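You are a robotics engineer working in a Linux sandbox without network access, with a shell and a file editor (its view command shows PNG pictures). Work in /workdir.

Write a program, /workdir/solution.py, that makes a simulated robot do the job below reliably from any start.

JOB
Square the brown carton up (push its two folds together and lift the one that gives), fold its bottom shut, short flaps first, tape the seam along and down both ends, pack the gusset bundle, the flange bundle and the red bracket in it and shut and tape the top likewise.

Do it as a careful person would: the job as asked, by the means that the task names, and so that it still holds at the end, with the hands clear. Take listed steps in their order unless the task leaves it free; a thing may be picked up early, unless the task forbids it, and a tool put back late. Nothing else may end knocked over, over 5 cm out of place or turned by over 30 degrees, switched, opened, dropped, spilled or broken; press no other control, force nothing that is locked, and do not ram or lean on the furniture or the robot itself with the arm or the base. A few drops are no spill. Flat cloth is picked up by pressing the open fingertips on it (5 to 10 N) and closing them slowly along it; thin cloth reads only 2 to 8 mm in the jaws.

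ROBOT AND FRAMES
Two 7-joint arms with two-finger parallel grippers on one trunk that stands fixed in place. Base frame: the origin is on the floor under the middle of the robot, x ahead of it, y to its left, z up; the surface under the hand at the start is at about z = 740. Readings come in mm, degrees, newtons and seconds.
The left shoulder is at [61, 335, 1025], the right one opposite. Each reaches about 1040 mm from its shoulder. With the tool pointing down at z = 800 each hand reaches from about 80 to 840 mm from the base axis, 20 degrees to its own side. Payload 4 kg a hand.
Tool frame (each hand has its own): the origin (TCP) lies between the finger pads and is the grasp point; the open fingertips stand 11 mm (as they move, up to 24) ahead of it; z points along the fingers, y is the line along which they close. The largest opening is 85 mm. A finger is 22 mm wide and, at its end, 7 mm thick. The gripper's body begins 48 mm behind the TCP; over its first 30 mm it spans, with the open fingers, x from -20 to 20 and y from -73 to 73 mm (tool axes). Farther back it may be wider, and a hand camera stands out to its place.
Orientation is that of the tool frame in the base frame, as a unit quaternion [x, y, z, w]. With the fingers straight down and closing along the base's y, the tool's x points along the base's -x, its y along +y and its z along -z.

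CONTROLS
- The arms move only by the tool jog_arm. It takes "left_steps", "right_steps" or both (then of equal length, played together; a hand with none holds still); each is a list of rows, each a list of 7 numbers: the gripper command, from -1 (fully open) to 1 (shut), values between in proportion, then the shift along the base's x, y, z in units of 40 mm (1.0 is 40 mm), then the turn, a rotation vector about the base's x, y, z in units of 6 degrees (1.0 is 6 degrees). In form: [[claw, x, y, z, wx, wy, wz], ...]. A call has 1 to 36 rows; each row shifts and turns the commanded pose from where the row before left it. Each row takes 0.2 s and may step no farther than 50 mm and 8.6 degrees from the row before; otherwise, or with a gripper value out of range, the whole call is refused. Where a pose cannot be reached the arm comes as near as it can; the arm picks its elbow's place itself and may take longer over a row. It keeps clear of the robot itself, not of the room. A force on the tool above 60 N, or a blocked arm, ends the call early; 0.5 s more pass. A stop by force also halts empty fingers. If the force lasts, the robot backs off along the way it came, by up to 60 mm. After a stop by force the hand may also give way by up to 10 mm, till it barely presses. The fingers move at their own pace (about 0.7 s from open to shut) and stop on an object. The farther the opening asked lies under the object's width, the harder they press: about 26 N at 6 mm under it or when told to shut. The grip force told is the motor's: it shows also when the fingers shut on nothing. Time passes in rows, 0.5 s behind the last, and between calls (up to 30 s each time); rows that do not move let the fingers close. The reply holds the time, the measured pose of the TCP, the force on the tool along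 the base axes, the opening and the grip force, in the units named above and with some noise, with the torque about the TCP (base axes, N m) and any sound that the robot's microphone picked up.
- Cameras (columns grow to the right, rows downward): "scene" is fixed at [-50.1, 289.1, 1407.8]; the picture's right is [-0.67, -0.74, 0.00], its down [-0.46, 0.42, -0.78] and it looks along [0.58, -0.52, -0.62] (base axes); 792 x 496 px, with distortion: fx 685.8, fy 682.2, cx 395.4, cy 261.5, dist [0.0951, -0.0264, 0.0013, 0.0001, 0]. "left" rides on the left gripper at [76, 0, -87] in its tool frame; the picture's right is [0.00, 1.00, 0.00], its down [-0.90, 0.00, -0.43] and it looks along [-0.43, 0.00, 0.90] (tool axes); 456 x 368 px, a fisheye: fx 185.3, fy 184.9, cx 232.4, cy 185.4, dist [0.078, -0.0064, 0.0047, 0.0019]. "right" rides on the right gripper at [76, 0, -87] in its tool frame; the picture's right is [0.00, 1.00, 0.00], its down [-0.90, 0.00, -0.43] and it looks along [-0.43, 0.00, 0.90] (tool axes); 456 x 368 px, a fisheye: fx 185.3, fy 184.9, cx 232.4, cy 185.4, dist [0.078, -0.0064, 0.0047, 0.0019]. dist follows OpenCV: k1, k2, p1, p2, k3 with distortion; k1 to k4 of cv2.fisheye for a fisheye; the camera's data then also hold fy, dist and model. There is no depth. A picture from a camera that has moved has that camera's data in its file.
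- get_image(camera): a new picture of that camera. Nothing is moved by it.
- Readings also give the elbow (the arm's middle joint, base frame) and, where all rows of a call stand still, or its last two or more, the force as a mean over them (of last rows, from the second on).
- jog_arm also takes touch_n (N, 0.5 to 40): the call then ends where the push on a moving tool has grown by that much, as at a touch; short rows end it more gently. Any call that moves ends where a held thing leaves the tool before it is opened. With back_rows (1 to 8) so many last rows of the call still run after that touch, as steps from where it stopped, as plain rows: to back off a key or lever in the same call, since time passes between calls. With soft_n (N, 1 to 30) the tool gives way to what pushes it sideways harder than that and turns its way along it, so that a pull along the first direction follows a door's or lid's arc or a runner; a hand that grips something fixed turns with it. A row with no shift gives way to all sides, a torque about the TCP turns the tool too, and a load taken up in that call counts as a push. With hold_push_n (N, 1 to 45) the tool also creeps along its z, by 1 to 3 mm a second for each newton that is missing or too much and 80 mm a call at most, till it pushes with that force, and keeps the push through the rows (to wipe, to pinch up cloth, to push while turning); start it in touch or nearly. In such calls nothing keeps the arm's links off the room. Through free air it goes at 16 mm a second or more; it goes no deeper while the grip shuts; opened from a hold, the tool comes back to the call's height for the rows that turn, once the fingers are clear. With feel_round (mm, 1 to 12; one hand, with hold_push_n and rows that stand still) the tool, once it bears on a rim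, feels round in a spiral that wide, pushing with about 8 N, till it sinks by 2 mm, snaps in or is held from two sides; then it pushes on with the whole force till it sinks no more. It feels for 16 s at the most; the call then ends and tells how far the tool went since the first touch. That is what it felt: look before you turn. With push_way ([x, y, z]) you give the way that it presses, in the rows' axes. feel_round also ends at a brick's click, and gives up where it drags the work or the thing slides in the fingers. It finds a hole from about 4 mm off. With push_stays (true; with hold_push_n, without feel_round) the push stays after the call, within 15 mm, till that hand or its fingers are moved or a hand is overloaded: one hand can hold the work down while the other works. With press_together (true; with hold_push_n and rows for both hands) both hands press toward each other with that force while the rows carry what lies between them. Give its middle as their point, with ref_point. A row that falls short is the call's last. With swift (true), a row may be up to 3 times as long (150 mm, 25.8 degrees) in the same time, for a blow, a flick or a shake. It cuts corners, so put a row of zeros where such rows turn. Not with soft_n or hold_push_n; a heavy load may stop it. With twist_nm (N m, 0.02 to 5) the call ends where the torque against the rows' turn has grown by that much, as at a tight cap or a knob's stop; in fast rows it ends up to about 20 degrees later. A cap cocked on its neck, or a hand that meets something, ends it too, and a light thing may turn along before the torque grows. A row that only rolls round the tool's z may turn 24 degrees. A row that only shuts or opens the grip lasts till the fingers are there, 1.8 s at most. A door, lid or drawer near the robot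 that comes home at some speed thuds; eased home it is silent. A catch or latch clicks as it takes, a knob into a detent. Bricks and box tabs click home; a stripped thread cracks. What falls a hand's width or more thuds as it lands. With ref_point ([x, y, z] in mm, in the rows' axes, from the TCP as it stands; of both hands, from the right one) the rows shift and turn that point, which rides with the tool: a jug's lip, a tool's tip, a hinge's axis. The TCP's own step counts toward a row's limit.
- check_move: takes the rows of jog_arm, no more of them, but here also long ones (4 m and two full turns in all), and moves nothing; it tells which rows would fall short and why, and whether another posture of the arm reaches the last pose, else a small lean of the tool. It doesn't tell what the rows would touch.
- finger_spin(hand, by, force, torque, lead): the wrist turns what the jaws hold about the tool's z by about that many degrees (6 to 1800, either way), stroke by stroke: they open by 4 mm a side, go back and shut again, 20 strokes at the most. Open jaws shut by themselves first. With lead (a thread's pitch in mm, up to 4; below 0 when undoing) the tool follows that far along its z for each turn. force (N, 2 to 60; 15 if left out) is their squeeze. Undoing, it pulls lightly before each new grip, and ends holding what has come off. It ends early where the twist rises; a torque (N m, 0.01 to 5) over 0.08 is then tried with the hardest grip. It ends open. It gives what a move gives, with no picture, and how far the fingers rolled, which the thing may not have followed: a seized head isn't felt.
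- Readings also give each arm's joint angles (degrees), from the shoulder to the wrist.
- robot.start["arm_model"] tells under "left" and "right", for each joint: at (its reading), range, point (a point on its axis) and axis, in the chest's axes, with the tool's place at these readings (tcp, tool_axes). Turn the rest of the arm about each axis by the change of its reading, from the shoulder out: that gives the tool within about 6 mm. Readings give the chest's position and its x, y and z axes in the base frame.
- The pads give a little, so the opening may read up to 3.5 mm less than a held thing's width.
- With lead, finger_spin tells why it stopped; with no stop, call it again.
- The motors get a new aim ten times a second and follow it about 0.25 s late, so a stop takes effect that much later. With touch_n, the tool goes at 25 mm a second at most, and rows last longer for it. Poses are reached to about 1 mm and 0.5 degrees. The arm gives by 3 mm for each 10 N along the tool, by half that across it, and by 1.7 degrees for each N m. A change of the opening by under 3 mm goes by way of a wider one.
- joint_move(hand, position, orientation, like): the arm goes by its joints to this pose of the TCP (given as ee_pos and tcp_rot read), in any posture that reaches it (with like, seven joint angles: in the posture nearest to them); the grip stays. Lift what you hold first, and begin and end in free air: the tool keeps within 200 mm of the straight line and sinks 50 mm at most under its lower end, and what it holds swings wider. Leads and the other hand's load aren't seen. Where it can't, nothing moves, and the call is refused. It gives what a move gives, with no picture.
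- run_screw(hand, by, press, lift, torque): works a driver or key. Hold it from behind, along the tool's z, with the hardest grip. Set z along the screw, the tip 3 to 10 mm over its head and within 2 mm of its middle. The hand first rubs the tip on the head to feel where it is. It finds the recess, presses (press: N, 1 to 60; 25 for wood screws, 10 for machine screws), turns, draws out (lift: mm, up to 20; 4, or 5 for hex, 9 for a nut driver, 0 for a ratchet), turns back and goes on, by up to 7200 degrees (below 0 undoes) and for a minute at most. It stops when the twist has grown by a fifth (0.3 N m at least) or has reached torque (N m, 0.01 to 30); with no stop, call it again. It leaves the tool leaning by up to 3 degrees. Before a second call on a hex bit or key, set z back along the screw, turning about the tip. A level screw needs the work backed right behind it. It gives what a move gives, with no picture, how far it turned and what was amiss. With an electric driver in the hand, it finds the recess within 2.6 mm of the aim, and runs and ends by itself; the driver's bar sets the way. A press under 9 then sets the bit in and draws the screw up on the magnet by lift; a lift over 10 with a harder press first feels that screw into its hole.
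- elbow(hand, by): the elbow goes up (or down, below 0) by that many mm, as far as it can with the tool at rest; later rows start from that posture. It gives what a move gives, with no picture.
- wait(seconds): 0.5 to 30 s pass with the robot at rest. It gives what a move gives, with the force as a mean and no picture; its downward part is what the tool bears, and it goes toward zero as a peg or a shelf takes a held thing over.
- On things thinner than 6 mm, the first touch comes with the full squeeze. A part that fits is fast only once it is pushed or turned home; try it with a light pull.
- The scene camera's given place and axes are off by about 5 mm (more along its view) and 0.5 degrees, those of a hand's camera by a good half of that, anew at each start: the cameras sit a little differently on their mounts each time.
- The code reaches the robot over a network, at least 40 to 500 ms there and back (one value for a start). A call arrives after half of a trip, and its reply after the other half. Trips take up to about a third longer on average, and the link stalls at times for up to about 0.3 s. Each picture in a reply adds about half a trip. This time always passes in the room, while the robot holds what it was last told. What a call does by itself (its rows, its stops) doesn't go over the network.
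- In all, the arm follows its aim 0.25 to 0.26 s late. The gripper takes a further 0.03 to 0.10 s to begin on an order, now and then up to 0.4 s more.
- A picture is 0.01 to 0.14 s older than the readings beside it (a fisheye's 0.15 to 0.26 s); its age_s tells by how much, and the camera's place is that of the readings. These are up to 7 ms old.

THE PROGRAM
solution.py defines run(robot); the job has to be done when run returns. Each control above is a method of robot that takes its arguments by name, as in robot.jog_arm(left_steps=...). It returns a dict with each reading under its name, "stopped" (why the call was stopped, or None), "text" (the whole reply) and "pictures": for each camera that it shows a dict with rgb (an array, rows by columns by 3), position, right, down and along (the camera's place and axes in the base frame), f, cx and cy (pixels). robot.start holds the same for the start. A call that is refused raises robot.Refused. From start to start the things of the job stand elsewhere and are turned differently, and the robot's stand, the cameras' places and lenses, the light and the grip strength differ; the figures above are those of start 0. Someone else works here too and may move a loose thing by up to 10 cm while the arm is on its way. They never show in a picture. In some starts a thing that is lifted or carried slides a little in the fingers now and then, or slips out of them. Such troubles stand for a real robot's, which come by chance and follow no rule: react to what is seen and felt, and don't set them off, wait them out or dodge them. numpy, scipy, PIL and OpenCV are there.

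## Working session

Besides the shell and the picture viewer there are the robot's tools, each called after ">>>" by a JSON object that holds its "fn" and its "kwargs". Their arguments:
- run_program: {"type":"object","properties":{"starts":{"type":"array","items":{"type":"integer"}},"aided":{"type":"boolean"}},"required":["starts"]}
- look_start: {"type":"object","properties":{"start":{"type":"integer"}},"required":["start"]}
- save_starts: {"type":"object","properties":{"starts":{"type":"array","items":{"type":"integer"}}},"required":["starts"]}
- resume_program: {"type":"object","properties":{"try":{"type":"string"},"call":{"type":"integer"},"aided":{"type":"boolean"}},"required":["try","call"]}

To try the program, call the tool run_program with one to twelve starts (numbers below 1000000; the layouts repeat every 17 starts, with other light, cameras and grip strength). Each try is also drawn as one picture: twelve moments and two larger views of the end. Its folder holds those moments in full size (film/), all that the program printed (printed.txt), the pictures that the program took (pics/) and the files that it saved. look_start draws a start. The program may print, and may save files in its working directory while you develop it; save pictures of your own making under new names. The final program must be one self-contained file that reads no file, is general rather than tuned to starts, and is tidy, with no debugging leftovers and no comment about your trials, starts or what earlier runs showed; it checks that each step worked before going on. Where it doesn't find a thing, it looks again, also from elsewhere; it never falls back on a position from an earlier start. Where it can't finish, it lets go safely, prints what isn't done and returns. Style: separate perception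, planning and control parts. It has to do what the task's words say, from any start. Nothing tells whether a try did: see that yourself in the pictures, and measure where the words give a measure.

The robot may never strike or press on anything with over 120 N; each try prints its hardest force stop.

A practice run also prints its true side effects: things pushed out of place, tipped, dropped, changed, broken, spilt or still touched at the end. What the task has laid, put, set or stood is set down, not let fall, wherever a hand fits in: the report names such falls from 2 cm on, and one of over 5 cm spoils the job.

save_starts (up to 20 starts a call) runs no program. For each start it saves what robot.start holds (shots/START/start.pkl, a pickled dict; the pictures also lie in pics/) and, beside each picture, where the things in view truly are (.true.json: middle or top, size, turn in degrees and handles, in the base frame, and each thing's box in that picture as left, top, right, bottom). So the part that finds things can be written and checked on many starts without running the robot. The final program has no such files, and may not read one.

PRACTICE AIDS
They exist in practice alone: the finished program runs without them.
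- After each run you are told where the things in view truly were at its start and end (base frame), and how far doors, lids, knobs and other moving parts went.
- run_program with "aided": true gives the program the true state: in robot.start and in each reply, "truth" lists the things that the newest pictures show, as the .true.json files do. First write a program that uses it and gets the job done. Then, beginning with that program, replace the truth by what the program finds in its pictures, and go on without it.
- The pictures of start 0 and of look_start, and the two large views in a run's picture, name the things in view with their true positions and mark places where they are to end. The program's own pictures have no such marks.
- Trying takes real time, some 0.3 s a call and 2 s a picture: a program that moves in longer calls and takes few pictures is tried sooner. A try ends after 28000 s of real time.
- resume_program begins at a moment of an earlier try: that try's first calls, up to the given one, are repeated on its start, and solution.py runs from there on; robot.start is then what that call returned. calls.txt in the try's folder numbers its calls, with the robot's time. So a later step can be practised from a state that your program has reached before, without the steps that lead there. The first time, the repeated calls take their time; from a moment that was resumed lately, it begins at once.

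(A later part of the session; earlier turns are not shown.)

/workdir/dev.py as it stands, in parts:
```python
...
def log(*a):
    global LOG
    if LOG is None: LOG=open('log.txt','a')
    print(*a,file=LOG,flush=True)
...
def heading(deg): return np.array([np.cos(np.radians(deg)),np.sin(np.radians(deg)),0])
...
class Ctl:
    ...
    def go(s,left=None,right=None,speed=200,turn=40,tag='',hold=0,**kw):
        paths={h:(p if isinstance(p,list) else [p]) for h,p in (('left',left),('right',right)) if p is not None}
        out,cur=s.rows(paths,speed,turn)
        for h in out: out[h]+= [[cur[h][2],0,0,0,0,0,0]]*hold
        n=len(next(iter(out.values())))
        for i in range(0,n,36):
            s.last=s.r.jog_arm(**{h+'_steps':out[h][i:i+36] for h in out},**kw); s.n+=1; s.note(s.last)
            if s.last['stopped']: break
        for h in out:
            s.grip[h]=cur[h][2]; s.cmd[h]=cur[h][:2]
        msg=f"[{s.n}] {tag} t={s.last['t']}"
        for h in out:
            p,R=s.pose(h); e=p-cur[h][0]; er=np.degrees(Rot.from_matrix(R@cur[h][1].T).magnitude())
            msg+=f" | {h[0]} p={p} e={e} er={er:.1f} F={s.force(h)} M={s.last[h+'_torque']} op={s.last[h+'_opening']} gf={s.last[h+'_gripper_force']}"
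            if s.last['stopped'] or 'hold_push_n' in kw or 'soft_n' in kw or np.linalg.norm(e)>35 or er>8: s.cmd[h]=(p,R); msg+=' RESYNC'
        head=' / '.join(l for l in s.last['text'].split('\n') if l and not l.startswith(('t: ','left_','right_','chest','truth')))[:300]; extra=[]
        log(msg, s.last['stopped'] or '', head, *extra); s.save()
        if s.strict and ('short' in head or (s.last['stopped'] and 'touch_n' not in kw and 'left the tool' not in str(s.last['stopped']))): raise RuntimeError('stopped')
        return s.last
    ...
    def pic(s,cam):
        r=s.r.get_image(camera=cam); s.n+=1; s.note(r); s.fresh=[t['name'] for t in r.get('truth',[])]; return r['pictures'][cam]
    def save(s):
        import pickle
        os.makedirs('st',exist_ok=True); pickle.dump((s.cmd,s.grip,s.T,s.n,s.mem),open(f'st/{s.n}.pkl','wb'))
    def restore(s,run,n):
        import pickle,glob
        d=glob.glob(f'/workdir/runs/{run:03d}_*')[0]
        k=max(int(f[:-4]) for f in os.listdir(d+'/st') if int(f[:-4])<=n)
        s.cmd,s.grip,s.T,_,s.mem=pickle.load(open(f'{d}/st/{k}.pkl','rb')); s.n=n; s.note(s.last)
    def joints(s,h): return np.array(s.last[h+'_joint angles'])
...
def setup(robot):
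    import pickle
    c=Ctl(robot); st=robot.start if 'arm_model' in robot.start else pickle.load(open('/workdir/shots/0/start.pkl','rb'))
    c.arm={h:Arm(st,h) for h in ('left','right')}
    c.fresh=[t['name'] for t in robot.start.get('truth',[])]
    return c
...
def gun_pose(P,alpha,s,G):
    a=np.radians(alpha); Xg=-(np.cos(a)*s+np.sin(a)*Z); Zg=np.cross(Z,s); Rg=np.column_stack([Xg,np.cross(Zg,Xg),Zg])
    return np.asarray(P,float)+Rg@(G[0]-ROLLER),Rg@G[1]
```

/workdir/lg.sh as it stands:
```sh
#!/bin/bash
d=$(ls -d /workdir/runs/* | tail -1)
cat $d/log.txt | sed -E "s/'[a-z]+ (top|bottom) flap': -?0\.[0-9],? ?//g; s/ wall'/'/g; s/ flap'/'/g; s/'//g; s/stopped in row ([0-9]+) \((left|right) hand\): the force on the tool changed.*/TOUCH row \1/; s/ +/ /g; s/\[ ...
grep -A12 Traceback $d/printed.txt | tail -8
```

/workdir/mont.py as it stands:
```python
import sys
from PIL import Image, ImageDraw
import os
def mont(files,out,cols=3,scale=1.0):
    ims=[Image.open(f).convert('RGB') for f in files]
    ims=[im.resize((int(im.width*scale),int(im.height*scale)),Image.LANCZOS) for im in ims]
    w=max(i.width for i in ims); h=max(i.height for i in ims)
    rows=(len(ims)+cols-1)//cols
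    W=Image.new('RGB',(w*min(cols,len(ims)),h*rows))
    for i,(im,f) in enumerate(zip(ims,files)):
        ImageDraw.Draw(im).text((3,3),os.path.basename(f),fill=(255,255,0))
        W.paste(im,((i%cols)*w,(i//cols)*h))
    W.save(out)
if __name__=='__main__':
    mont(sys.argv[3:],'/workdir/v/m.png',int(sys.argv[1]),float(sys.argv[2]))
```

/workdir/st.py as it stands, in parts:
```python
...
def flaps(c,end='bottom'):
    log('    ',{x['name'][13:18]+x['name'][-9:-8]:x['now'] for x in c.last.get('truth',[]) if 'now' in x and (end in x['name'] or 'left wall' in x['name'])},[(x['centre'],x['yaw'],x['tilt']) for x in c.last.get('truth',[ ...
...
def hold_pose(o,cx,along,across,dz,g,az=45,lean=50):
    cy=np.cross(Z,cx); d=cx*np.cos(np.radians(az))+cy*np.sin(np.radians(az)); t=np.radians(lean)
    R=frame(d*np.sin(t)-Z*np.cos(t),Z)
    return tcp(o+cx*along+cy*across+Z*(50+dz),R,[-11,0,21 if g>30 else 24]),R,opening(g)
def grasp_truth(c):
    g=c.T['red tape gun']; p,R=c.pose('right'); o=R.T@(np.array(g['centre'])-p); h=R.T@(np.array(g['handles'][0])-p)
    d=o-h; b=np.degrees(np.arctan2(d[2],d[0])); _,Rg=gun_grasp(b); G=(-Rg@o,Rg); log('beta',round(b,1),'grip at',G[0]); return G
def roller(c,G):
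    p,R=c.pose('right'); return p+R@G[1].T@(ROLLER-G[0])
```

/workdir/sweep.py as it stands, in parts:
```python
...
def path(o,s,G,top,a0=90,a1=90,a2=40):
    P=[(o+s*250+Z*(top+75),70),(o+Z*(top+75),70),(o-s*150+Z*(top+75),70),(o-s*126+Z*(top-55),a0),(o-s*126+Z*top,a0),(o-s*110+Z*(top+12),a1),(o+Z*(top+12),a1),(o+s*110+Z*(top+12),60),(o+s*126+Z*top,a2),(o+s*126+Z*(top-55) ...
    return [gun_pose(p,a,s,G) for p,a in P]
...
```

>>> {"fn": "resume_program", "kwargs": {"try": "025_start10", "call": 110, "aided": true}}

```text
start 10: the program ran to its end; ended at 280 s after 19 calls; force stops 0; side effects: pc carton back bottom is still touched; pc carton front bottom is still touched; pc gun is still touched; picture: runs/026_start10/film.png
truly, at the start (base frame, mm): brown carton middle [458.0, -94.0, 742.0], turned -76.0 degrees; gusset bundle middle [661.0, 126.0, 754.0], turned 86.0 degrees; brown carton inside top [417.0, -104.0, 818.0], turned -76.0 degrees; flange bundle middle [567.0, 133.0, 757.0], turned 86.0 degrees; red bracket middle [472.0, 140.0, 763.0], turned 86.0 degrees; brown carton back wall middle [494.0, -240.0, 751.0], turned to 178.0 degrees (shut 90.0, open 0.0); brown carton back bottom flap middle [410.0, -260.0, 751.0], turned to 0.0 degrees (shut 90.0, open 0.0); green goods tray middle [567.0, 133.0, 745.0], turned 86.0 degrees; brown carton back top flap middle [577.0, -219.0, 751.0], turned to 0.0 degrees (shut 90.0, open 0.0); brown carton front bottom flap middle [374.0, -115.0, 742.0], turned to 0.0 degrees (shut 90.0, open 0.0); carton leaflet middle [754.0, -243.0, 873.0], turned -85.0 degrees; brown carton left wall middle [449.0, -60.0, 748.0], turned to 2.0 degrees (shut 90.0, open 0.0); brown carton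 front top flap middle [542.0, -74.0, 742.0], turned to 0.0 degrees (shut 90.0, open 0.0); brown carton left bottom flap middle [369.0, -80.0, 748.0], turned to 0.0 degrees (shut 90.0, open 0.0); red tape gun middle [450.0, -487.0, 769.0], turned 13.0 degrees; brown carton left top flap middle [530.0, -40.0, 748.0], turned to 0.0 degrees (shut 90.0, open 0.0)
truly, at the end (base frame, mm): brown carton middle [379.0, -141.0, 864.0], turned -92.0 degrees; gusset bundle middle [661.0, 126.0, 754.0], turned 86.0 degrees; brown carton inside top [455.0, -143.0, 906.0], turned -92.0 degrees; flange bundle middle [567.0, 133.0, 757.0], turned 86.0 degrees; red bracket middle [472.0, 140.0, 763.0], turned 86.0 degrees; brown carton right bottom flap middle [453.0, -217.0, 904.0], turned to 95.8 degrees (shut 90.0, open 0.0); brown carton front bottom flap middle [417.0, -142.0, 912.0], turned to 90.7 degrees (shut 90.0, open 0.0); brown carton back bottom flap middle [494.0, -144.0, 912.0], turned to 90.7 degrees (shut 90.0, open 0.0); brown carton back wall middle [532.0, -145.0, 864.0], turned to 89.9 degrees (shut 90.0, open 0.0); brown carton left bottom flap middle [458.0, -69.0, 905.0], turned to 95.7 degrees (shut 90.0, open 0.0); red tape gun middle [459.0, 27.0, 1049.0], turned 80.0 degrees; brown carton front top flap middle [380.0, -141.0, 778.0], turned to 1.8 degrees (shut 90.0, open 0.0); brown carton left wall middle [459.0, -31.0, 864.0], turned to 90.1 degrees (shut 90.0, open 0.0); brown carton left top flap middle [459.0, -31.0, 782.0], turned to -0.0 degrees (shut 90.0, open 0.0); carton leaflet middle [754.0, -243.0, 873.0], turned -85.0 degrees; green goods tray middle [567.0, 133.0, 745.0], turned 86.0 degrees
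truly, parts that move: brown carton back wall turns from 90 (shut) to 0 (open) degrees: 178 at the start, 45 to 178 on the way, 89.9 at the end; brown carton back bottom flap turns from 90 (shut) to 0 (open) degrees: 0 at the start, 0 to 90.7 on the way, 90.7 at the end; brown carton back top flap turns from 90 (shut) to 0 (open) degrees: 0 at the start, -0.3 to 1.1 on the way, 0.3 at the end; brown carton front bottom flap turns from 90 (shut) to 0 (open) degrees: 0 at the start, 0 to 90.7 on the way, 90.7 at the end; brown carton left wall turns from 90 (shut) to 0 (open) degrees: 2 at the start, 2 to 135 on the way, 90.1 at the end; brown carton front top flap turns from 90 (shut) to 0 (open) degrees: 0 at the start, 0 to 1.9 on the way, 1.8 at the end; brown carton left bottom flap turns from 90 (shut) to 0 (open) degrees: 0 at the start, 0 to 167.4 on the way, 95.7 at the end; brown carton left top flap turns from 90 (shut) to 0 (open) degrees: 0 at the start, 0 to 0 on the way, -0 at the end
```

```bash
cd /workdir && ./lg.sh 300 | tail -40
```

```text
beta 108.4 grip at [-131.7 -16.5 -0.4]
[112] elbow right [124.6, -182.9, 1413.5] [-120.7 -22.1 -165. 69.9 11.6 73.3 -50. ] [-0.6 0.2 -1. ]
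[113] t=254.5 | r p=[458.1 37.3 1136. ] e=[-1.2 0.8 -1.2] er=0.1 F=[-0.4 -0.1 -3.8] M=[-0.07, 0.01, -0.01] op=22.5 gf=33.0 right joints allow a turn about the tools z of: [160.0, -220.0]
[114] jmove t=262.5 left e=[-0.1 -0.4 -0.5] like=[94.6 16.2 41.3 116. -10.3 2.5 -3.2] q=[93.9 16.1 40.4 115.8 -5.3 2.7 -8.4] 
[115] t=264.3 | l p=[449.5 -207.1 1015.9] e=[0.5 -1.1 -0. ] er=0.3 F=[0.1 -0.5 -0.7] M=[-0.01, 0.0, 0.0] op=84.9 gf=0.0 left joints allow a turn about the tools z of: [260.0, -230.0]
[117] hold 50 t=266.2 | l p=[449.2 -206.6 985.9] e=[0.2 -0.6 -0. ] er=0.2 F=[0. -0.2 0.3] M=[0.0, 0.0, -0.02] op=84.9 gf=0.1 left joints allow a turn about the tools z of: [280.0, -250.0]
 {rightt: 95.9, frontt: 53.3, back t: 53.4, left t: 95.7, left l: 90.6} [([380.0, -141.0, 864.0], -92.0, 90)]
[118] hold -16 t=268.6 | l p=[449.7 -206.8 928. ] e=[0.7 -0.8 8.1] er=1.1 F=[0.8 -0.1 10.7] M=[-0.04, 0.04, 0.22] op=85.9 gf=2.9 left joints allow a turn about the tools z of: [170.0, -320.0]
 {rightt: 95.8, frontt: 90.6, back t: 90.6, left t: 95.7, left l: 90.4} [([379.0, -141.0, 864.0], -92.0, 90)]
 {rightt: 95.8, frontt: 90.6, back t: 90.6, left t: 95.7, left l: 90.4} [([379.0, -141.0, 864.0], -92.0, 90)]
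left wall [460.0, -31.0, 864.0] [534.0, -34.0, 864.0] [0.0, 0.0, 1.0] 90.4
[120] -130 0 90 t=270.6 | r p=[458. 21.2 1136.5] e=[-1. -0.3 -0.7] er=0.1 F=[-0.4 -0.2 -3.8] M=[-0.06, 0.01, -0.02] op=22.5 gf=32.1 right joints allow a turn about the tools z of: [150.0, -220.0]
 roller [0.8 129.9 -0.7]
 {rightt: 95.8, frontt: 90.6, back t: 90.6, left t: 95.7, left l: 90.4} [([379.0, -141.0, 864.0], -92.0, 90)]
[121] -124 0 90 t=272.0 | r p=[458. 15.9 1136.6] e=[-0.9 0.4 -0.6] er=0.4 F=[0.5 0.9 -4.6] M=[0.19, -0.02, -0.04] op=22.5 gf=32.7 right joints allow a turn about the tools z of: [160.0, -220.0]
 roller [1.3 126.3 -0.8]
 {rightt: 95.8, frontt: 90.6, back t: 90.6, left t: 95.7, left l: 90.4} [([379.0, -141.0, 864.0], -92.0, 90)]
[122] -118 0 90 t=273.5 | r p=[458.1 10.3 1136.4] e=[-0.7 0.8 -0.8] er=0.9 F=[1. 2.3 -4.3] M=[0.44, -0.04, 0.0] op=22.5 gf=32.2 right joints allow a turn about the tools z of: [160.0, -220.0]
 roller [2.5 122.9 -1.3]
 {rightt: 95.8, frontt: 90.6, back t: 90.6, left t: 95.7, left l: 90.3} [([379.0, -141.0, 864.0], -92.0, 90)]
[123] -112 0 90 t=274.9 | r p=[457.4 5.2 1137. ] e=[-1.3 1.7 -0.2] er=1.6 F=[0. 3.7 -3.8] M=[0.83, -0.02, -0.07] op=22.5 gf=32.8 right joints allow a turn about the tools z of: [160.0, -220.0]
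 roller [1.8 121.2 -1. ]
 {rightt: 95.8, frontt: 90.7, back t: 90.6, left t: 95.7, left l: 90.2} [([379.0, -141.0, 864.0], -92.0, 90)]
[126] -112 25 90 t=277.4 | r p=[458. 5. 1161.8] e=[-0.7 1.5 -0.4] er=1.5 F=[-0.4 3.3 -3.9] M=[0.83, -0.03, -0.04] op=22.5 gf=32.3 right joints allow a turn about the tools z of: [160.0, -220.0]
 roller [2.4 120.4 23.9]
 {rightt: 95.8, frontt: 90.7, back t: 90.7, left t: 95.7, left l: 90.1} [([379.0, -141.0, 864.0], -92.0, 90)]
[127] -112 45 90 t=279.4 | r p=[457.8 5.1 1180.7] e=[-0.9 1.6 -1.5] er=1.6 F=[0.4 2.9 -4. ] M=[0.78, 0.02, -0.05] op=22.5 gf=33.3 right joints allow a turn about the tools z of: [160.0, -220.0]
 roller [1.2 121. 42.7]
 {rightt: 95.8, frontt: 90.7, back t: 90.7, left t: 95.7, left l: 90.1} [([379.0, -141.0, 864.0], -92.0, 90)]
```

```bash
cd /workdir && sed -i "s/('t: ','left_','right_','chest','truth')/('t: ','left_','right_','chest','truth','left joints','right joints')/" dev.py && ls runs/026_start10/pics/*.png && python3 mont.py 2 1.5 runs/026_start10/pics/*_right.png
```

```text
runs/026_start10/pics/137_right.png
runs/026_start10/pics/143_left.png
runs/026_start10/pics/147_right.png
runs/026_start10/pics/152_right.png
runs/026_start10/pics/153_scene.png
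runs/026_start10/pics/156_right.png
runs/026_start10/pics/157_scene.png
```

View /workdir/v/m.png

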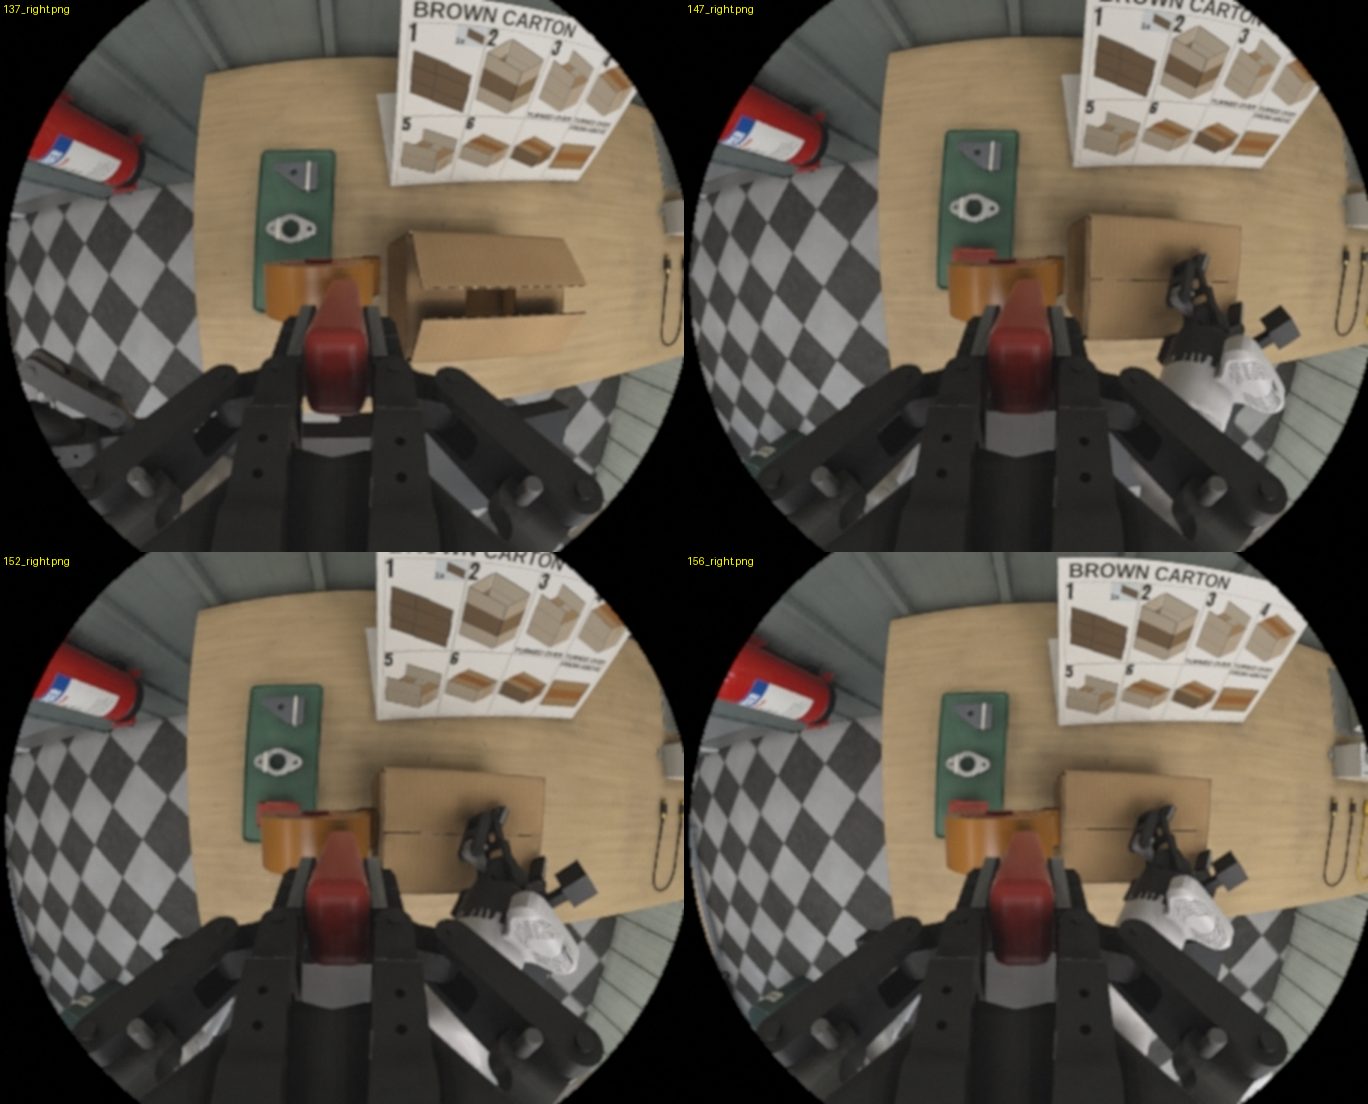

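```bash
cd /workdir && python3 -c "
from PIL import Image
ims=[Image.open(f'runs/026_start10/pics/{n}_scene.png').crop((200,100,520,420)).resize((640,640),Image.LANCZOS) for n in (153,157)]
W=Image.new('RGB',(1280,640)); W.paste(ims[0],(0,0)); W.paste(ims[1],(640,0)); W.save('v/m.png')"
```

```text
(no output)
```

View /workdir/v/m.png

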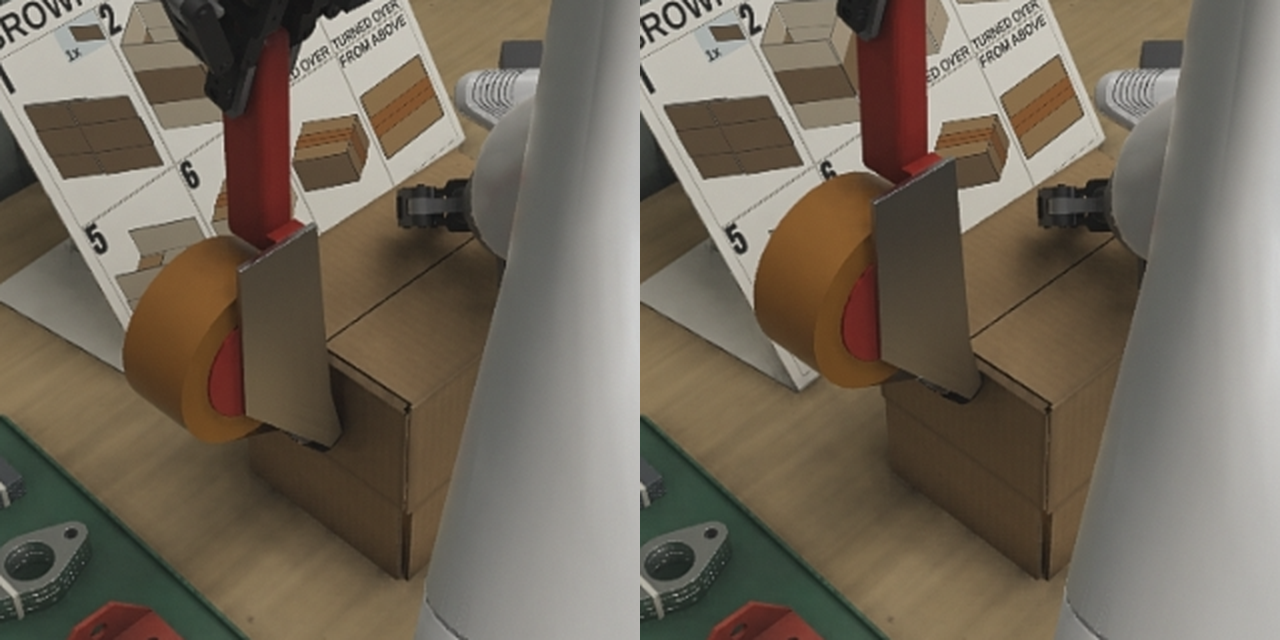

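```bash
cd /workdir && cat > solution.py <<'E'
import sys; sys.path.insert(0,'/workdir')
from st import *
def run(robot):
    c=setup(robot); c.restore(26,127); c.pic('right')
    o,cx=np.array([456.5,-142.5,864.]),heading(-91); cy=np.cross(Z,cx)
    G=grasp_truth(c)
    def gun(a,z,al=90,**kw):
        c.go(right=gun_pose(o+cx*a+Z*z,al,cx,G),**dict(dict(speed=30,hold=3,tag=f'{a} {z} {al}'),**kw)); log('   roller',roller(c,G)-o)
    gun(-112,56); gun(-105,60); gun(-98,58); gun(-90,56); gun(-70,56); gun(-40,54); c.pic('scene'); gun(-10,52); c.pic('right'); c.pic('scene'); flaps(c)
    gun(-10,80); gun(-10,110,70); c.pic('right'); c.pic('scene'); flaps(c)
E
```

```text
(no output)
```

>>> {"fn": "resume_program", "kwargs": {"try": "026_start10", "call": 127, "aided": true}}

```text
start 10: the program ran to its end; ended at 301 s after 15 calls; force stops 0; side effects: pc carton back bottom is still touched; pc carton front bottom is still touched; pc gun is still touched; picture: runs/027_start10/film.png
truly, at the start (base frame, mm): brown carton middle [458.0, -94.0, 742.0], turned -76.0 degrees; gusset bundle middle [661.0, 126.0, 754.0], turned 86.0 degrees; brown carton inside top [417.0, -104.0, 818.0], turned -76.0 degrees; flange bundle middle [567.0, 133.0, 757.0], turned 86.0 degrees; red bracket middle [472.0, 140.0, 763.0], turned 86.0 degrees; brown carton back wall middle [494.0, -240.0, 751.0], turned to 178.0 degrees (shut 90.0, open 0.0); brown carton back bottom flap middle [410.0, -260.0, 751.0], turned to 0.0 degrees (shut 90.0, open 0.0); green goods tray middle [567.0, 133.0, 745.0], turned 86.0 degrees; brown carton back top flap middle [577.0, -219.0, 751.0], turned to 0.0 degrees (shut 90.0, open 0.0); brown carton front bottom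 flap middle [374.0, -115.0, 742.0], turned to 0.0 degrees (shut 90.0, open 0.0); carton leaflet middle [754.0, -243.0, 873.0], turned -85.0 degrees; brown carton left wall middle [449.0, -60.0, 748.0], turned to 2.0 degrees (shut 90.0, open 0.0); brown carton front top flap middle [542.0, -74.0, 742.0], turned to 0.0 degrees (shut 90.0, open 0.0); brown carton left bottom flap middle [369.0, -80.0, 748.0], turned to 0.0 degrees (shut 90.0, open 0.0); red tape gun middle [450.0, -487.0, 769.0], turned 13.0 degrees; brown carton left top flap middle [530.0, -40.0, 748.0], turned to 0.0 degrees (shut 90.0, open 0.0)
truly, at the end (base frame, mm): brown carton middle [379.0, -142.0, 864.0], turned -93.0 degrees; gusset bundle middle [661.0, 126.0, 754.0], turned 86.0 degrees; brown carton inside top [455.0, -145.0, 906.0], turned -93.0 degrees; flange bundle middle [567.0, 133.0, 757.0], turned 86.0 degrees; red bracket middle [472.0, 140.0, 763.0], turned 86.0 degrees; brown carton right bottom flap middle [452.0, -219.0, 904.0], turned to 96.4 degrees (shut 90.0, open 0.0); brown carton front bottom flap middle [417.0, -144.0, 912.0], turned to 90.7 degrees (shut 90.0, open 0.0); brown carton right wall middle [450.0, -257.0, 864.0], turned to 90.1 degrees (shut 90.0, open 0.0); brown carton back bottom flap middle [494.0, -147.0, 912.0], turned to 90.7 degrees (shut 90.0, open 0.0); brown carton back wall middle [532.0, -149.0, 864.0], turned to 89.9 degrees (shut 90.0, open 0.0); brown carton left bottom flap middle [459.0, -71.0, 904.0], turned to 96.0 degrees (shut 90.0, open 0.0); red tape gun middle [460.0, -120.0, 1129.0], turned 84.0 degrees; brown carton front top flap middle [380.0, -142.0, 778.0], turned to 2.2 degrees (shut 90.0, open 0.0); brown carton left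 wall middle [461.0, -33.0, 864.0], turned to 90.1 degrees (shut 90.0, open 0.0); brown carton left top flap middle [461.0, -33.0, 782.0], turned to -0.0 degrees (shut 90.0, open 0.0); carton leaflet middle [754.0, -243.0, 873.0], turned -85.0 degrees
truly, parts that move: brown carton back wall turns from 90 (shut) to 0 (open) degrees: 178 at the start, 89.4 to 178 on the way, 89.9 at the end; brown carton back bottom flap turns from 90 (shut) to 0 (open) degrees: 0 at the start, 0 to 90.7 on the way, 90.7 at the end; brown carton back top flap turns from 90 (shut) to 0 (open) degrees: 0 at the start, 0 to 0 on the way, 0 at the end; brown carton front bottom flap turns from 90 (shut) to 0 (open) degrees: 0 at the start, 0 to 90.7 on the way, 90.7 at the end; brown carton left wall turns from 90 (shut) to 0 (open) degrees: 2 at the start, 2 to 90.6 on the way, 90.1 at the end; brown carton front top flap turns from 90 (shut) to 0 (open) degrees: 0 at the start, 0 to 2.2 on the way, 2.2 at the end; brown carton left bottom flap turns from 90 (shut) to 0 (open) degrees: 0 at the start, 0 to 96.3 on the way, 96 at the end; brown carton left top flap turns from 90 (shut) to 0 (open) degrees: 0 at the start, 0 to 0 on the way, -0 at the end
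```

```bash
cd /workdir && ./lg.sh 200 | tail -40; cat > crop.py <<'E'
import sys,glob
from PIL import Image
d=sorted(glob.glob('/workdir/runs/*'))[-1]
cam=sys.argv[1]; box=tuple(map(int,sys.argv[2:6])); sc=float(sys.argv[6]); cols=int(sys.argv[7]) if len(sys.argv)>7 else 3
fs=sorted(glob.glob(f'{d}/pics/*_{cam}.png'))
if len(sys.argv)>8: fs=eval('fs['+sys.argv[8]+']')
ims=[Image.open(f).crop(box) for f in fs]; ims=[i.resize((int(i.width*sc),int(i.height*sc)),Image.LANCZOS) for i in ims]
w,h=ims[0].size; W=Image.new('RGB',(w*min(cols,len(ims)),h*((len(ims)+cols-1)//cols)))
for k,i in enumerate(ims): W.paste(i,(k%cols*w,k//cols*h))
W.save('/workdir/v/m.png'); print([f.split('/')[-1] for f in fs])
E
python3 crop.py scene 240 100 500 380 1.7
```

```text
beta 108.0 grip at [-132.3 -18.5 0.1]
[129] -112 56 90 t=281.2 | r p=[458. 1.3 1194.2] e=[-1.1 -0.2 0.4] er=0.6 F=[0.8 1.4 0.5] M=[0.29, -0.1, 0.01] op=22.5 gf=32.6 heard: rip
 roller [2.6 113.7 56.2]
[130] -105 60 90 t=282.8 | r p=[457.6 -4.4 1197.4] e=[-1.4 1.1 -0.4] er=1.0 F=[0.1 3.2 -1. ] M=[0.65, 0.01, -0.01] op=22.5 gf=33.0 
 roller [1.2 110.8 59.1]
[131] -98 58 90 t=284.4 | r p=[457.2 -9.6 1198. ] e=[-1.6 2.9 2.2] er=2.0 F=[-0.5 4.4 2.4] M=[1.08, -0.01, -0.01] op=22.5 gf=32.5 
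 roller [0.8 110.6 59.3]
[132] -90 56 90 t=286.0 | r p=[457.1 -15.2 1198.1] e=[-1.6 5.3 4.3] er=2.8 F=[0. 6.3 4.4] M=[1.42, 0.04, -0.02] op=22.4 gf=33.0 
 roller [1.4 108.8 59.1]
[133] -70 56 90 t=288.5 | r p=[457.7 -41.2 1197.5] e=[-0.6 -0.7 3.7] er=0.6 F=[0. 1. 6.3] M=[-0.13, 0.05, -0.02] op=22.1 gf=34.9 heard: rip
 roller [2.1 68.1 59.9]
[134] -40 54 90 t=290.9 | r p=[456.7 -69.5 1197.6] e=[-1.1 1. 5.8] er=0.7 F=[0.8 1.4 9.2] M=[-0.1, 0.03, 0.0] op=22.1 gf=34.6 heard: rip
 roller [2.3 40.3 59.9]
[136] -10 52 90 t=293.5 | r p=[456. -98.2 1198.9] e=[-1.3 2.3 9.1] er=1.5 F=[-0.8 4.9 13.3] M=[0.56, -0.03, -0.18] op=22.1 gf=34.7 heard: rip
 roller [2.2 18.3 60.5]
 {rightt: 96.4, frontt: 90.7, back t: 90.7, left t: 96.3, left l: 90.1} [([378.0, -141.0, 864.0], -92.0, 90)]
[139] -10 80 90 t=296.0 | r p=[454.9 -98.3 1215.3] e=[-2.4 2.2 -2.5] er=1.8 F=[0.2 4.2 -7.8] M=[1.0, 0.22, 0.05] op=22.1 gf=34.9 heard: rip
 roller [-4.8 20.3 76.7]
[140] -10 110 70 t=300.6 | r p=[454.1 -192.1 1241.7] e=[-1.5 3.9 -0.5] er=2.6 F=[0.9 7.3 -3.4] M=[1.41, -0.33, -0.18] op=23.5 gf=34.4 
 roller [2.1 25.7 112.6]
 {rightt: 96.4, frontt: 90.7, back t: 90.7, left t: 96.0, left l: 90.1} [([379.0, -142.0, 864.0], -93.0, 90)]
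['165_scene.png', '168_scene.png', '172_scene.png']
```

View /workdir/v/m.png

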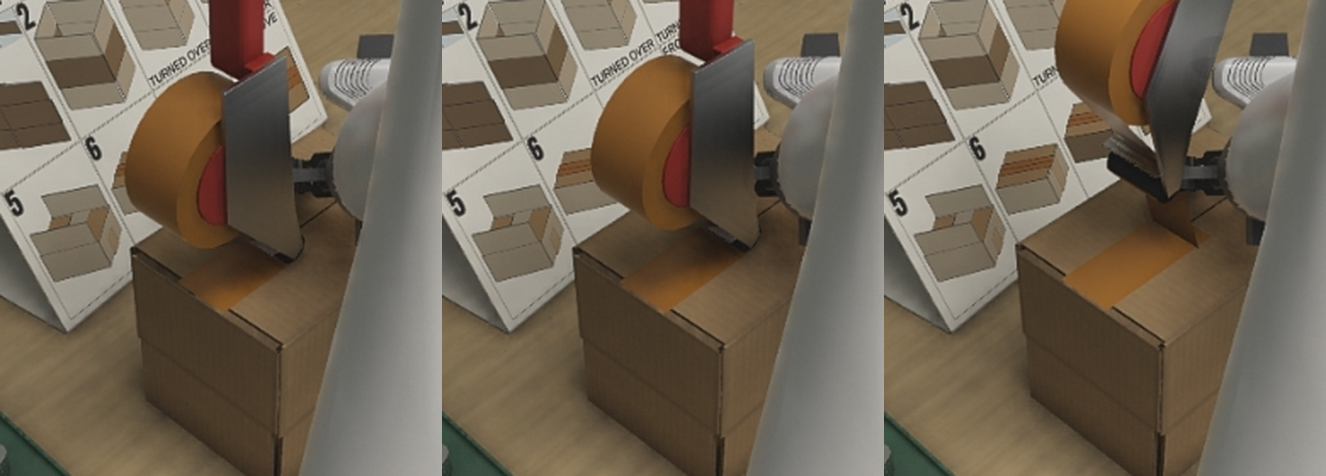

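```bash
cd /workdir && cat > solution.py <<'E'
import sys; sys.path.insert(0,'/workdir')
from st import *
def run(robot):
    c=setup(robot); c.restore(26,123); c.pic('right')
    o,cx=np.array([456.5,-142.5,864.]),heading(-91); cy=np.cross(Z,cx)
    G=grasp_truth(c)
    def gun(a,z,al=90,**kw):
        c.go(right=gun_pose(o+cx*a+Z*z,al,cx,G),**dict(dict(speed=30,hold=3,tag=f'{a} {z} {al}'),**kw)); log('   roller',roller(c,G)-o)
        return 'rip' in c.last['text']
    c.go(left=hold_pose(o,cx,70,0,-24,85),speed=60,hold=3)
    c.strict=False
    for al,a in [(90,-108),(90,-103),(97,-108),(104,-108),(110,-108),(110,-102)]:
        gun(a,-5,al)
        if gun(a,12,al): break
        gun(-128,-5,al)
    c.pic('scene')
E
```

```text
(no output)
```

>>> {"fn": "resume_program", "kwargs": {"try": "026_start10", "call": 123, "aided": true}}

```text
start 10: the program ran to its end; ended at 280 s after 5 calls; force stops 0; side effects: pc carton back bottom is still touched; pc carton front bottom is still touched; pc gun is still touched; picture: runs/028_start10/film.png
truly, at the start (base frame, mm): brown carton middle [458.0, -94.0, 742.0], turned -76.0 degrees; gusset bundle middle [661.0, 126.0, 754.0], turned 86.0 degrees; brown carton inside top [417.0, -104.0, 818.0], turned -76.0 degrees; flange bundle middle [567.0, 133.0, 757.0], turned 86.0 degrees; red bracket middle [472.0, 140.0, 763.0], turned 86.0 degrees; brown carton back wall middle [494.0, -240.0, 751.0], turned to 178.0 degrees (shut 90.0, open 0.0); brown carton back bottom flap middle [410.0, -260.0, 751.0], turned to 0.0 degrees (shut 90.0, open 0.0); green goods tray middle [567.0, 133.0, 745.0], turned 86.0 degrees; brown carton back top flap middle [577.0, -219.0, 751.0], turned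 to 0.0 degrees (shut 90.0, open 0.0); brown carton front bottom flap middle [374.0, -115.0, 742.0], turned to 0.0 degrees (shut 90.0, open 0.0); carton leaflet middle [754.0, -243.0, 873.0], turned -85.0 degrees; brown carton left wall middle [449.0, -60.0, 748.0], turned to 2.0 degrees (shut 90.0, open 0.0); brown carton front top flap middle [542.0, -74.0, 742.0], turned to 0.0 degrees (shut 90.0, open 0.0); brown carton left bottom flap middle [369.0, -80.0, 748.0], turned to 0.0 degrees (shut 90.0, open 0.0); red tape gun middle [450.0, -487.0, 769.0], turned 13.0 degrees; brown carton left top flap middle [530.0, -40.0, 748.0], turned to 0.0 degrees (shut 90.0, open 0.0)
truly, at the end (base frame, mm): brown carton middle [380.0, -141.0, 864.0], turned -92.0 degrees; gusset bundle middle [661.0, 126.0, 754.0], turned 86.0 degrees; brown carton inside top [456.0, -144.0, 906.0], turned -92.0 degrees; flange bundle middle [567.0, 133.0, 757.0], turned 86.0 degrees; red bracket middle [472.0, 140.0, 763.0], turned 86.0 degrees; brown carton right bottom flap middle [454.0, -217.0, 904.0], turned to 95.8 degrees (shut 90.0, open 0.0); brown carton front bottom flap middle [418.0, -143.0, 912.0], turned to 90.7 degrees (shut 90.0, open 0.0); brown carton back bottom flap middle [495.0, -145.0, 912.0], turned to 90.7 degrees (shut 90.0, open 0.0); brown carton right wall middle [453.0, -255.0, 864.0], turned to 90.0 degrees (shut 90.0, open 0.0); brown carton back wall middle [533.0, -146.0, 864.0], turned to 90.0 degrees (shut 90.0, open 0.0); brown carton left bottom flap middle [459.0, -70.0, 905.0], turned to 95.7 degrees (shut 90.0, open 0.0); red tape gun middle [459.0, 24.0, 1018.0], turned 88.0 degrees; brown carton front top flap middle [380.0, -141.0, 778.0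], turned to 0.9 degrees (shut 90.0, open 0.0); brown carton left wall middle [460.0, -32.0, 865.0], turned to 90.0 degrees (shut 90.0, open 0.0); brown carton left top flap middle [460.0, -31.0, 782.0], turned to -0.0 degrees (shut 90.0, open 0.0); carton leaflet middle [754.0, -243.0, 873.0], turned -85.0 degrees
truly, parts that move: brown carton back wall turns from 90 (shut) to 0 (open) degrees: 178 at the start, 89.4 to 178 on the way, 90 at the end; brown carton back bottom flap turns from 90 (shut) to 0 (open) degrees: 0 at the start, 0 to 90.7 on the way, 90.7 at the end; brown carton back top flap turns from 90 (shut) to 0 (open) degrees: 0 at the start, 0 to 0 on the way, 0 at the end; brown carton front bottom flap turns from 90 (shut) to 0 (open) degrees: 0 at the start, 0 to 90.7 on the way, 90.7 at the end; brown carton left wall turns from 90 (shut) to 0 (open) degrees: 2 at the start, 2 to 90.6 on the way, 90 at the end; brown carton front top flap turns from 90 (shut) to 0 (open) degrees: 0 at the start, 0 to 1.8 on the way, 0.9 at the end; brown carton left bottom flap turns from 90 (shut) to 0 (open) degrees: 0 at the start, 0 to 95.7 on the way, 95.7 at the end; brown carton left top flap turns from 90 (shut) to 0 (open) degrees: 0 at the start, 0 to 0 on the way, -0 at the end
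```

```bash
cd /workdir && ./lg.sh 200 | tail -40 | sed -E 's/t=[0-9.]+ \| //; s/p=\[[^]]*\] //'
```

```text
beta 108.3 grip at [-131.6 -18.2 -0.1]
[125] l e=[1.4 -1.4 15.5] er=1.4 F=[-0.6 1.5 19.1] M=[0.05, 0.0, 0.09] op=86.2 gf=4.0 
[126] -108 -5 90 r e=[-0.6 3. 0.8] er=2.1 F=[0.4 4.4 -3.4] M=[1.17, -0.09, -0.04] op=22.5 gf=32.7 
 roller [2.1 121.2 -5.2]
[127] -108 12 90 r e=[-0.9 1.9 0.2] er=2.1 F=[-0.2 4.1 -4.8] M=[1.13, 0.02, -0.07] op=22.2 gf=33.1 heard: rip
 roller [0.1 119.7 11.3]
```

```bash
cd /workdir && cat > solution.py <<'E'
import sys; sys.path.insert(0,'/workdir')
from st import *
def run(robot):
    c=setup(robot); c.restore(28,127); c.pic('right')
    o,cx=np.array([456.5,-143.5,864.]),heading(-91.5); cy=np.cross(Z,cx)
    G=grasp_truth(c)
    def gun(a,z,al=90,**kw):
        c.go(right=gun_pose(o+cx*a+Z*z,al,cx,G),**dict(dict(speed=30,turn=15,hold=3,tag=f'{a} {z} {al}'),**kw)); log('   roller',roller(c,G)-o)
    gun(-108,40); c.pic('scene'); gun(-108,59); gun(-95,58); gun(-45,56); c.pic('scene')
    c.go(left=hold_pose(o,cx,70,0,30,85),speed=60,hold=3); flaps(c)
    p,R,g=hold_pose(o,cx,70,0,30,85); d=R[:,2]*[1,1,0]
    c.go(left=[(p-cy*110,R,g),(p-cy*130-cx*90,R,g)],speed=100,hold=3); flaps(c)
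    gun(60,56); c.pic('scene'); flaps(c); gun(95,56,75); gun(105,57,55); flaps(c)
    c.go(left=hold_pose(o,cx,-20,0,30,85),speed=100,hold=3)
    c.go(left=hold_pose(o,cx,-20,0,-24,85),speed=60,hold=3); flaps(c)
    gun(115,57,40); gun(120,45,35); gun(114,30,35); gun(113,0,35); c.pic('scene'); c.pic('left'); c.pic('right'); flaps(c); log(c.joints('right'))
E
```

```text
(no output)
```

>>> {"fn": "resume_program", "kwargs": {"try": "028_start10", "call": 127, "aided": true}}

```text
start 10: the program crashed; ended at 316 s after 16 calls; force stops 0; side effects: pc carton back bottom is still touched; pc carton front bottom is still touched; pc gun is still touched; picture: runs/029_start10/film.png
truly, at the start (base frame, mm): brown carton middle [458.0, -94.0, 742.0], turned -76.0 degrees; gusset bundle middle [661.0, 126.0, 754.0], turned 86.0 degrees; brown carton inside top [417.0, -104.0, 818.0], turned -76.0 degrees; flange bundle middle [567.0, 133.0, 757.0], turned 86.0 degrees; red bracket middle [472.0, 140.0, 763.0], turned 86.0 degrees; brown carton back wall middle [494.0, -240.0, 751.0], turned to 178.0 degrees (shut 90.0, open 0.0); brown carton back bottom flap middle [410.0, -260.0, 751.0], turned to 0.0 degrees (shut 90.0, open 0.0); green goods tray middle [567.0, 133.0, 745.0], turned 86.0 degrees; brown carton back top flap middle [577.0, -219.0, 751.0], turned to 0.0 degrees (shut 90.0, open 0.0); brown carton front bottom flap middle [374.0, -115.0, 742.0], turned to 0.0 degrees (shut 90.0, open 0.0); carton leaflet middle [754.0, -243.0, 873.0], turned -85.0 degrees; brown carton left wall middle [449.0, -60.0, 748.0], turned to 2.0 degrees (shut 90.0, open 0.0); brown carton front top flap middle [542.0, -74.0, 742.0], turned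 to 0.0 degrees (shut 90.0, open 0.0); brown carton left bottom flap middle [369.0, -80.0, 748.0], turned to 0.0 degrees (shut 90.0, open 0.0); red tape gun middle [450.0, -487.0, 769.0], turned 13.0 degrees; brown carton left top flap middle [530.0, -40.0, 748.0], turned to 0.0 degrees (shut 90.0, open 0.0)
truly, at the end (base frame, mm): brown carton middle [382.0, -141.0, 864.0], turned -92.0 degrees; gusset bundle middle [661.0, 126.0, 754.0], turned 86.0 degrees; brown carton inside top [459.0, -144.0, 906.0], turned -92.0 degrees; flange bundle middle [567.0, 133.0, 757.0], turned 86.0 degrees; red bracket middle [472.0, 140.0, 763.0], turned 86.0 degrees; brown carton front bottom flap middle [420.0, -142.0, 912.0], turned to 90.7 degrees (shut 90.0, open 0.0); brown carton left bottom flap middle [461.0, -70.0, 904.0], turned to 95.7 degrees (shut 90.0, open 0.0); brown carton back bottom flap middle [498.0, -145.0, 912.0], turned to 90.7 degrees (shut 90.0, open 0.0); brown carton right bottom flap middle [457.0, -217.0, 904.0], turned to 95.9 degrees (shut 90.0, open 0.0); brown carton left wall middle [462.0, -32.0, 864.0], turned to 89.9 degrees (shut 90.0, open 0.0); brown carton back wall middle [536.0, -146.0, 864.0], turned to 90.1 degrees (shut 90.0, open 0.0); brown carton right wall middle [456.0, -255.0, 864.0], turned to 89.9 degrees (shut 90.0, open 0.0); red tape gun middle [451.0, -307.0, 1064.0], turned 89.0 degrees; brown carton front top flap middle [381.0, -141.0, 778.0], turned to -1.2 degrees (shut 90.0, open 0.0); brown carton left top flap middle [462.0, -32.0, 781.0], turned to -0.0 degrees (shut 90.0, open 0.0); brown carton right top flap middle [456.0, -255.0, 781.0], turned to -0.0 degrees (shut 90.0, open 0.0)
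truly, parts that move: brown carton back wall turns from 90 (shut) to 0 (open) degrees: 178 at the start, 89.8 to 178 on the way, 90.1 at the end; brown carton back bottom flap turns from 90 (shut) to 0 (open) degrees: 0 at the start, 0 to 90.7 on the way, 90.7 at the end; brown carton back top flap turns from 90 (shut) to 0 (open) degrees: 0 at the start, 0 to 0 on the way, 0 at the end; brown carton front bottom flap turns from 90 (shut) to 0 (open) degrees: 0 at the start, 0 to 90.7 on the way, 90.7 at the end; brown carton left wall turns from 90 (shut) to 0 (open) degrees: 2 at the start, 2 to 90.2 on the way, 89.9 at the end; brown carton front top flap turns from 90 (shut) to 0 (open) degrees: 0 at the start, -1.2 to 1.8 on the way, -1.2 at the end; brown carton left bottom flap turns from 90 (shut) to 0 (open) degrees: 0 at the start, 0 to 96.2 on the way, 95.7 at the end; brown carton left top flap turns from 90 (shut) to 0 (open) degrees: 0 at the start, 0 to 0 on the way, -0 at the end
Traceback (most recent call last):
  File "solution.py", line 16, in run
    gun(115,57,40); gun(120,45,35); gun(114,30,35); gun(113,0,35); c.pic('scene'); c.pic('left'); c.pic('right'); flaps(c); log(c.joints('right'))
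    ~~~^^^^^^^^^^^
  File "solution.py", line 8, in gun
    c.go(right=gun_pose(o+cx*a+Z*z,al,cx,G),**dict(dict(speed=30,turn=15,hold=3,tag=f'{a} {z} {al}'),**kw)); log('   roller',roller(c,G)-o)
    ~~~~^^^^^^^^^^^^^^^^^^^^^^^^^^^^^^^^^^^^^^^^^^^^^^^^^^^^^^^^^^^^^^^^^^^^^^^^^^^^^^^^^^^^^^^^^^^^^^^^^^^
  File "/workdir/dev.py", line 56, in go
    if s.strict and ('short' in head or (s.last['stopped'] and 'touch_n' not in kw and 'left the tool' not in str(s.last['stopped']))): raise RuntimeError('stopped')
                                                                                                                                        ^^^^^^^^^^^^^^^^^^^^^^^^^^^^^
RuntimeError: stopped
```

```bash
cd /workdir && ./lg.sh 200 | tail -50 | sed -E 's/t=[0-9.]+ \| //; s/p=\[[^]]*\] //'; python3 crop.py scene 240 60 600 380 1.3 2
```

```text
beta 107.8 grip at [-132. -19.3 0.4]
[129] -108 40 90 r e=[-1.1 3.3 0.3] er=2.2 F=[-0.3 5.3 -4. ] M=[1.16, 0.0, -0.05] op=22.9 gf=33.6 heard: rip
 roller [3.6 121.8 39.3]
[131] -108 59 90 r e=[-0.5 0.9 0.9] er=0.7 F=[0.2 1.3 -1.5] M=[0.31, 0.0, 0.0] op=22.9 gf=33.3 heard: rip
 roller [3.5 111.8 59.6]
[132] -95 58 90 r e=[-1.7 4.4 2.9] er=2.4 F=[0.3 5.1 2. ] M=[1.14, -0.04, 0.03] op=22.9 gf=33.4 
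 roller [3.2 110.4 59.8]
[133] -45 56 90 r e=[-0.4 -0.4 5.5] er=0.6 F=[0. 1.5 8.8] M=[-0.08, -0.06, 0.0] op=22.2 gf=32.6 heard: rip, rip
 roller [3.6 45.2 61.4]
[135] l e=[-1.1 2.5 -33.3] er=0.6 F=[-1.1 -0.2 1.6] M=[0.07, 0.03, -0.01] op=84.7 gf=0.3 RESYNC stopped in row 4 (left hand): the held thing left the tool; the command
 {rightt: 96.2, frontt: 90.7, back t: 90.7, left t: 96.2, left l: 89.9} [([379.0, -141.0, 864.0], -92.0, 90)]
[136] l e=[-0.4 0.6 -0.2] er=0.2 F=[-0.3 0.9 -0.3] M=[0.02, 0.01, 0.0] op=84.7 gf=0.0 
 {frontt: 90.7, left t: 96.0, rightt: 96.1, back t: 90.7, left l: 89.9} [([379.0, -141.0, 864.0], -92.0, 90)]
[137] 60 56 90 r e=[-2.5 -0.1 5.5] er=0.5 F=[-0.1 1.2 2. ] M=[-0.08, -0.03, 0.0] op=22.2 gf=32.7 heard: snap, rip, rip
 roller [-1.9 -59.5 61.4]
 {frontt: 90.7, left t: 95.8, rightt: 95.9, back t: 90.7, left l: 89.9} [([379.0, -141.0, 864.0], -92.0, 90)]
[139] 95 56 75 r e=[-2.6 0.8 5.6] er=0.5 F=[0.4 0.8 1.1] M=[0.03, 0.02, 0.04] op=22.2 gf=32.9 heard: rip, rip
 roller [-3. -94.1 61.6]
[140] 105 57 55 r e=[-0.5 0.3 5.8] er=0.6 F=[0.4 0.1 -3. ] M=[-0.34, -0.01, -0.02] op=22.2 gf=32.5 
 roller [-2.5 -107.2 61.5]
 {frontt: 90.7, left t: 95.8, rightt: 95.9, back t: 90.7, left l: 89.9} [([379.0, -141.0, 864.0], -92.0, 90)]
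[141] l e=[0.2 -0.1 -0.8] er=0.2 F=[0.5 -0.5 0.4] M=[-0.04, 0.0, -0.02] op=84.7 gf=0.1 
[142] l e=[2.7 1. 15.9] er=1.3 F=[-1.1 5.7 22.2] M=[0.06, 0.0, -0.06] op=85.6 gf=1.8 
 {frontt: 90.7, left t: 95.7, back t: 90.7, rightt: 95.9, left l: 89.9} [([382.0, -141.0, 864.0], -92.0, 90)]
[143] 115 57 40 r e=[-0.8 39.3 29.3] er=8.2 F=[-0.1 -0.8 0.6] M=[0.07, -0.01, 0.01] op=22.2 gf=33.1 RESYNC right hand out of reach, approached as far as the arm can: 
  File "solution.py", line 16, in run
    gun(115,57,40); gun(120,45,35); gun(114,30,35); gun(113,0,35); c.pic('scene'); c.pic('left'); c.pic('right'); flaps(c); log(c.joints('right'))
    ~~~^^^^^^^^^^^
  File "solution.py", line 8, in gun
    c.go(right=gun_pose(o+cx*a+Z*z,al,cx,G),**dict(dict(speed=30,turn=15,hold=3,tag=f'{a} {z} {al}'),**kw)); log('   roller',roller(c,G)-o)
    ~~~~^^^^^^^^^^^^^^^^^^^^^^^^^^^^^^^^^^^^^^^^^^^^^^^^^^^^^^^^^^^^^^^^^^^^^^^^^^^^^^^^^^^^^^^^^^^^^^^^^^^
  File "/workdir/dev.py", line 56, in go
    if s.strict and ('short' in head or (s.last['stopped'] and 'touch_n' not in kw and 'left the tool' not in str(s.last['stopped']))): raise RuntimeError('stopped')
['160_scene.png', '164_scene.png', '168_scene.png']
```

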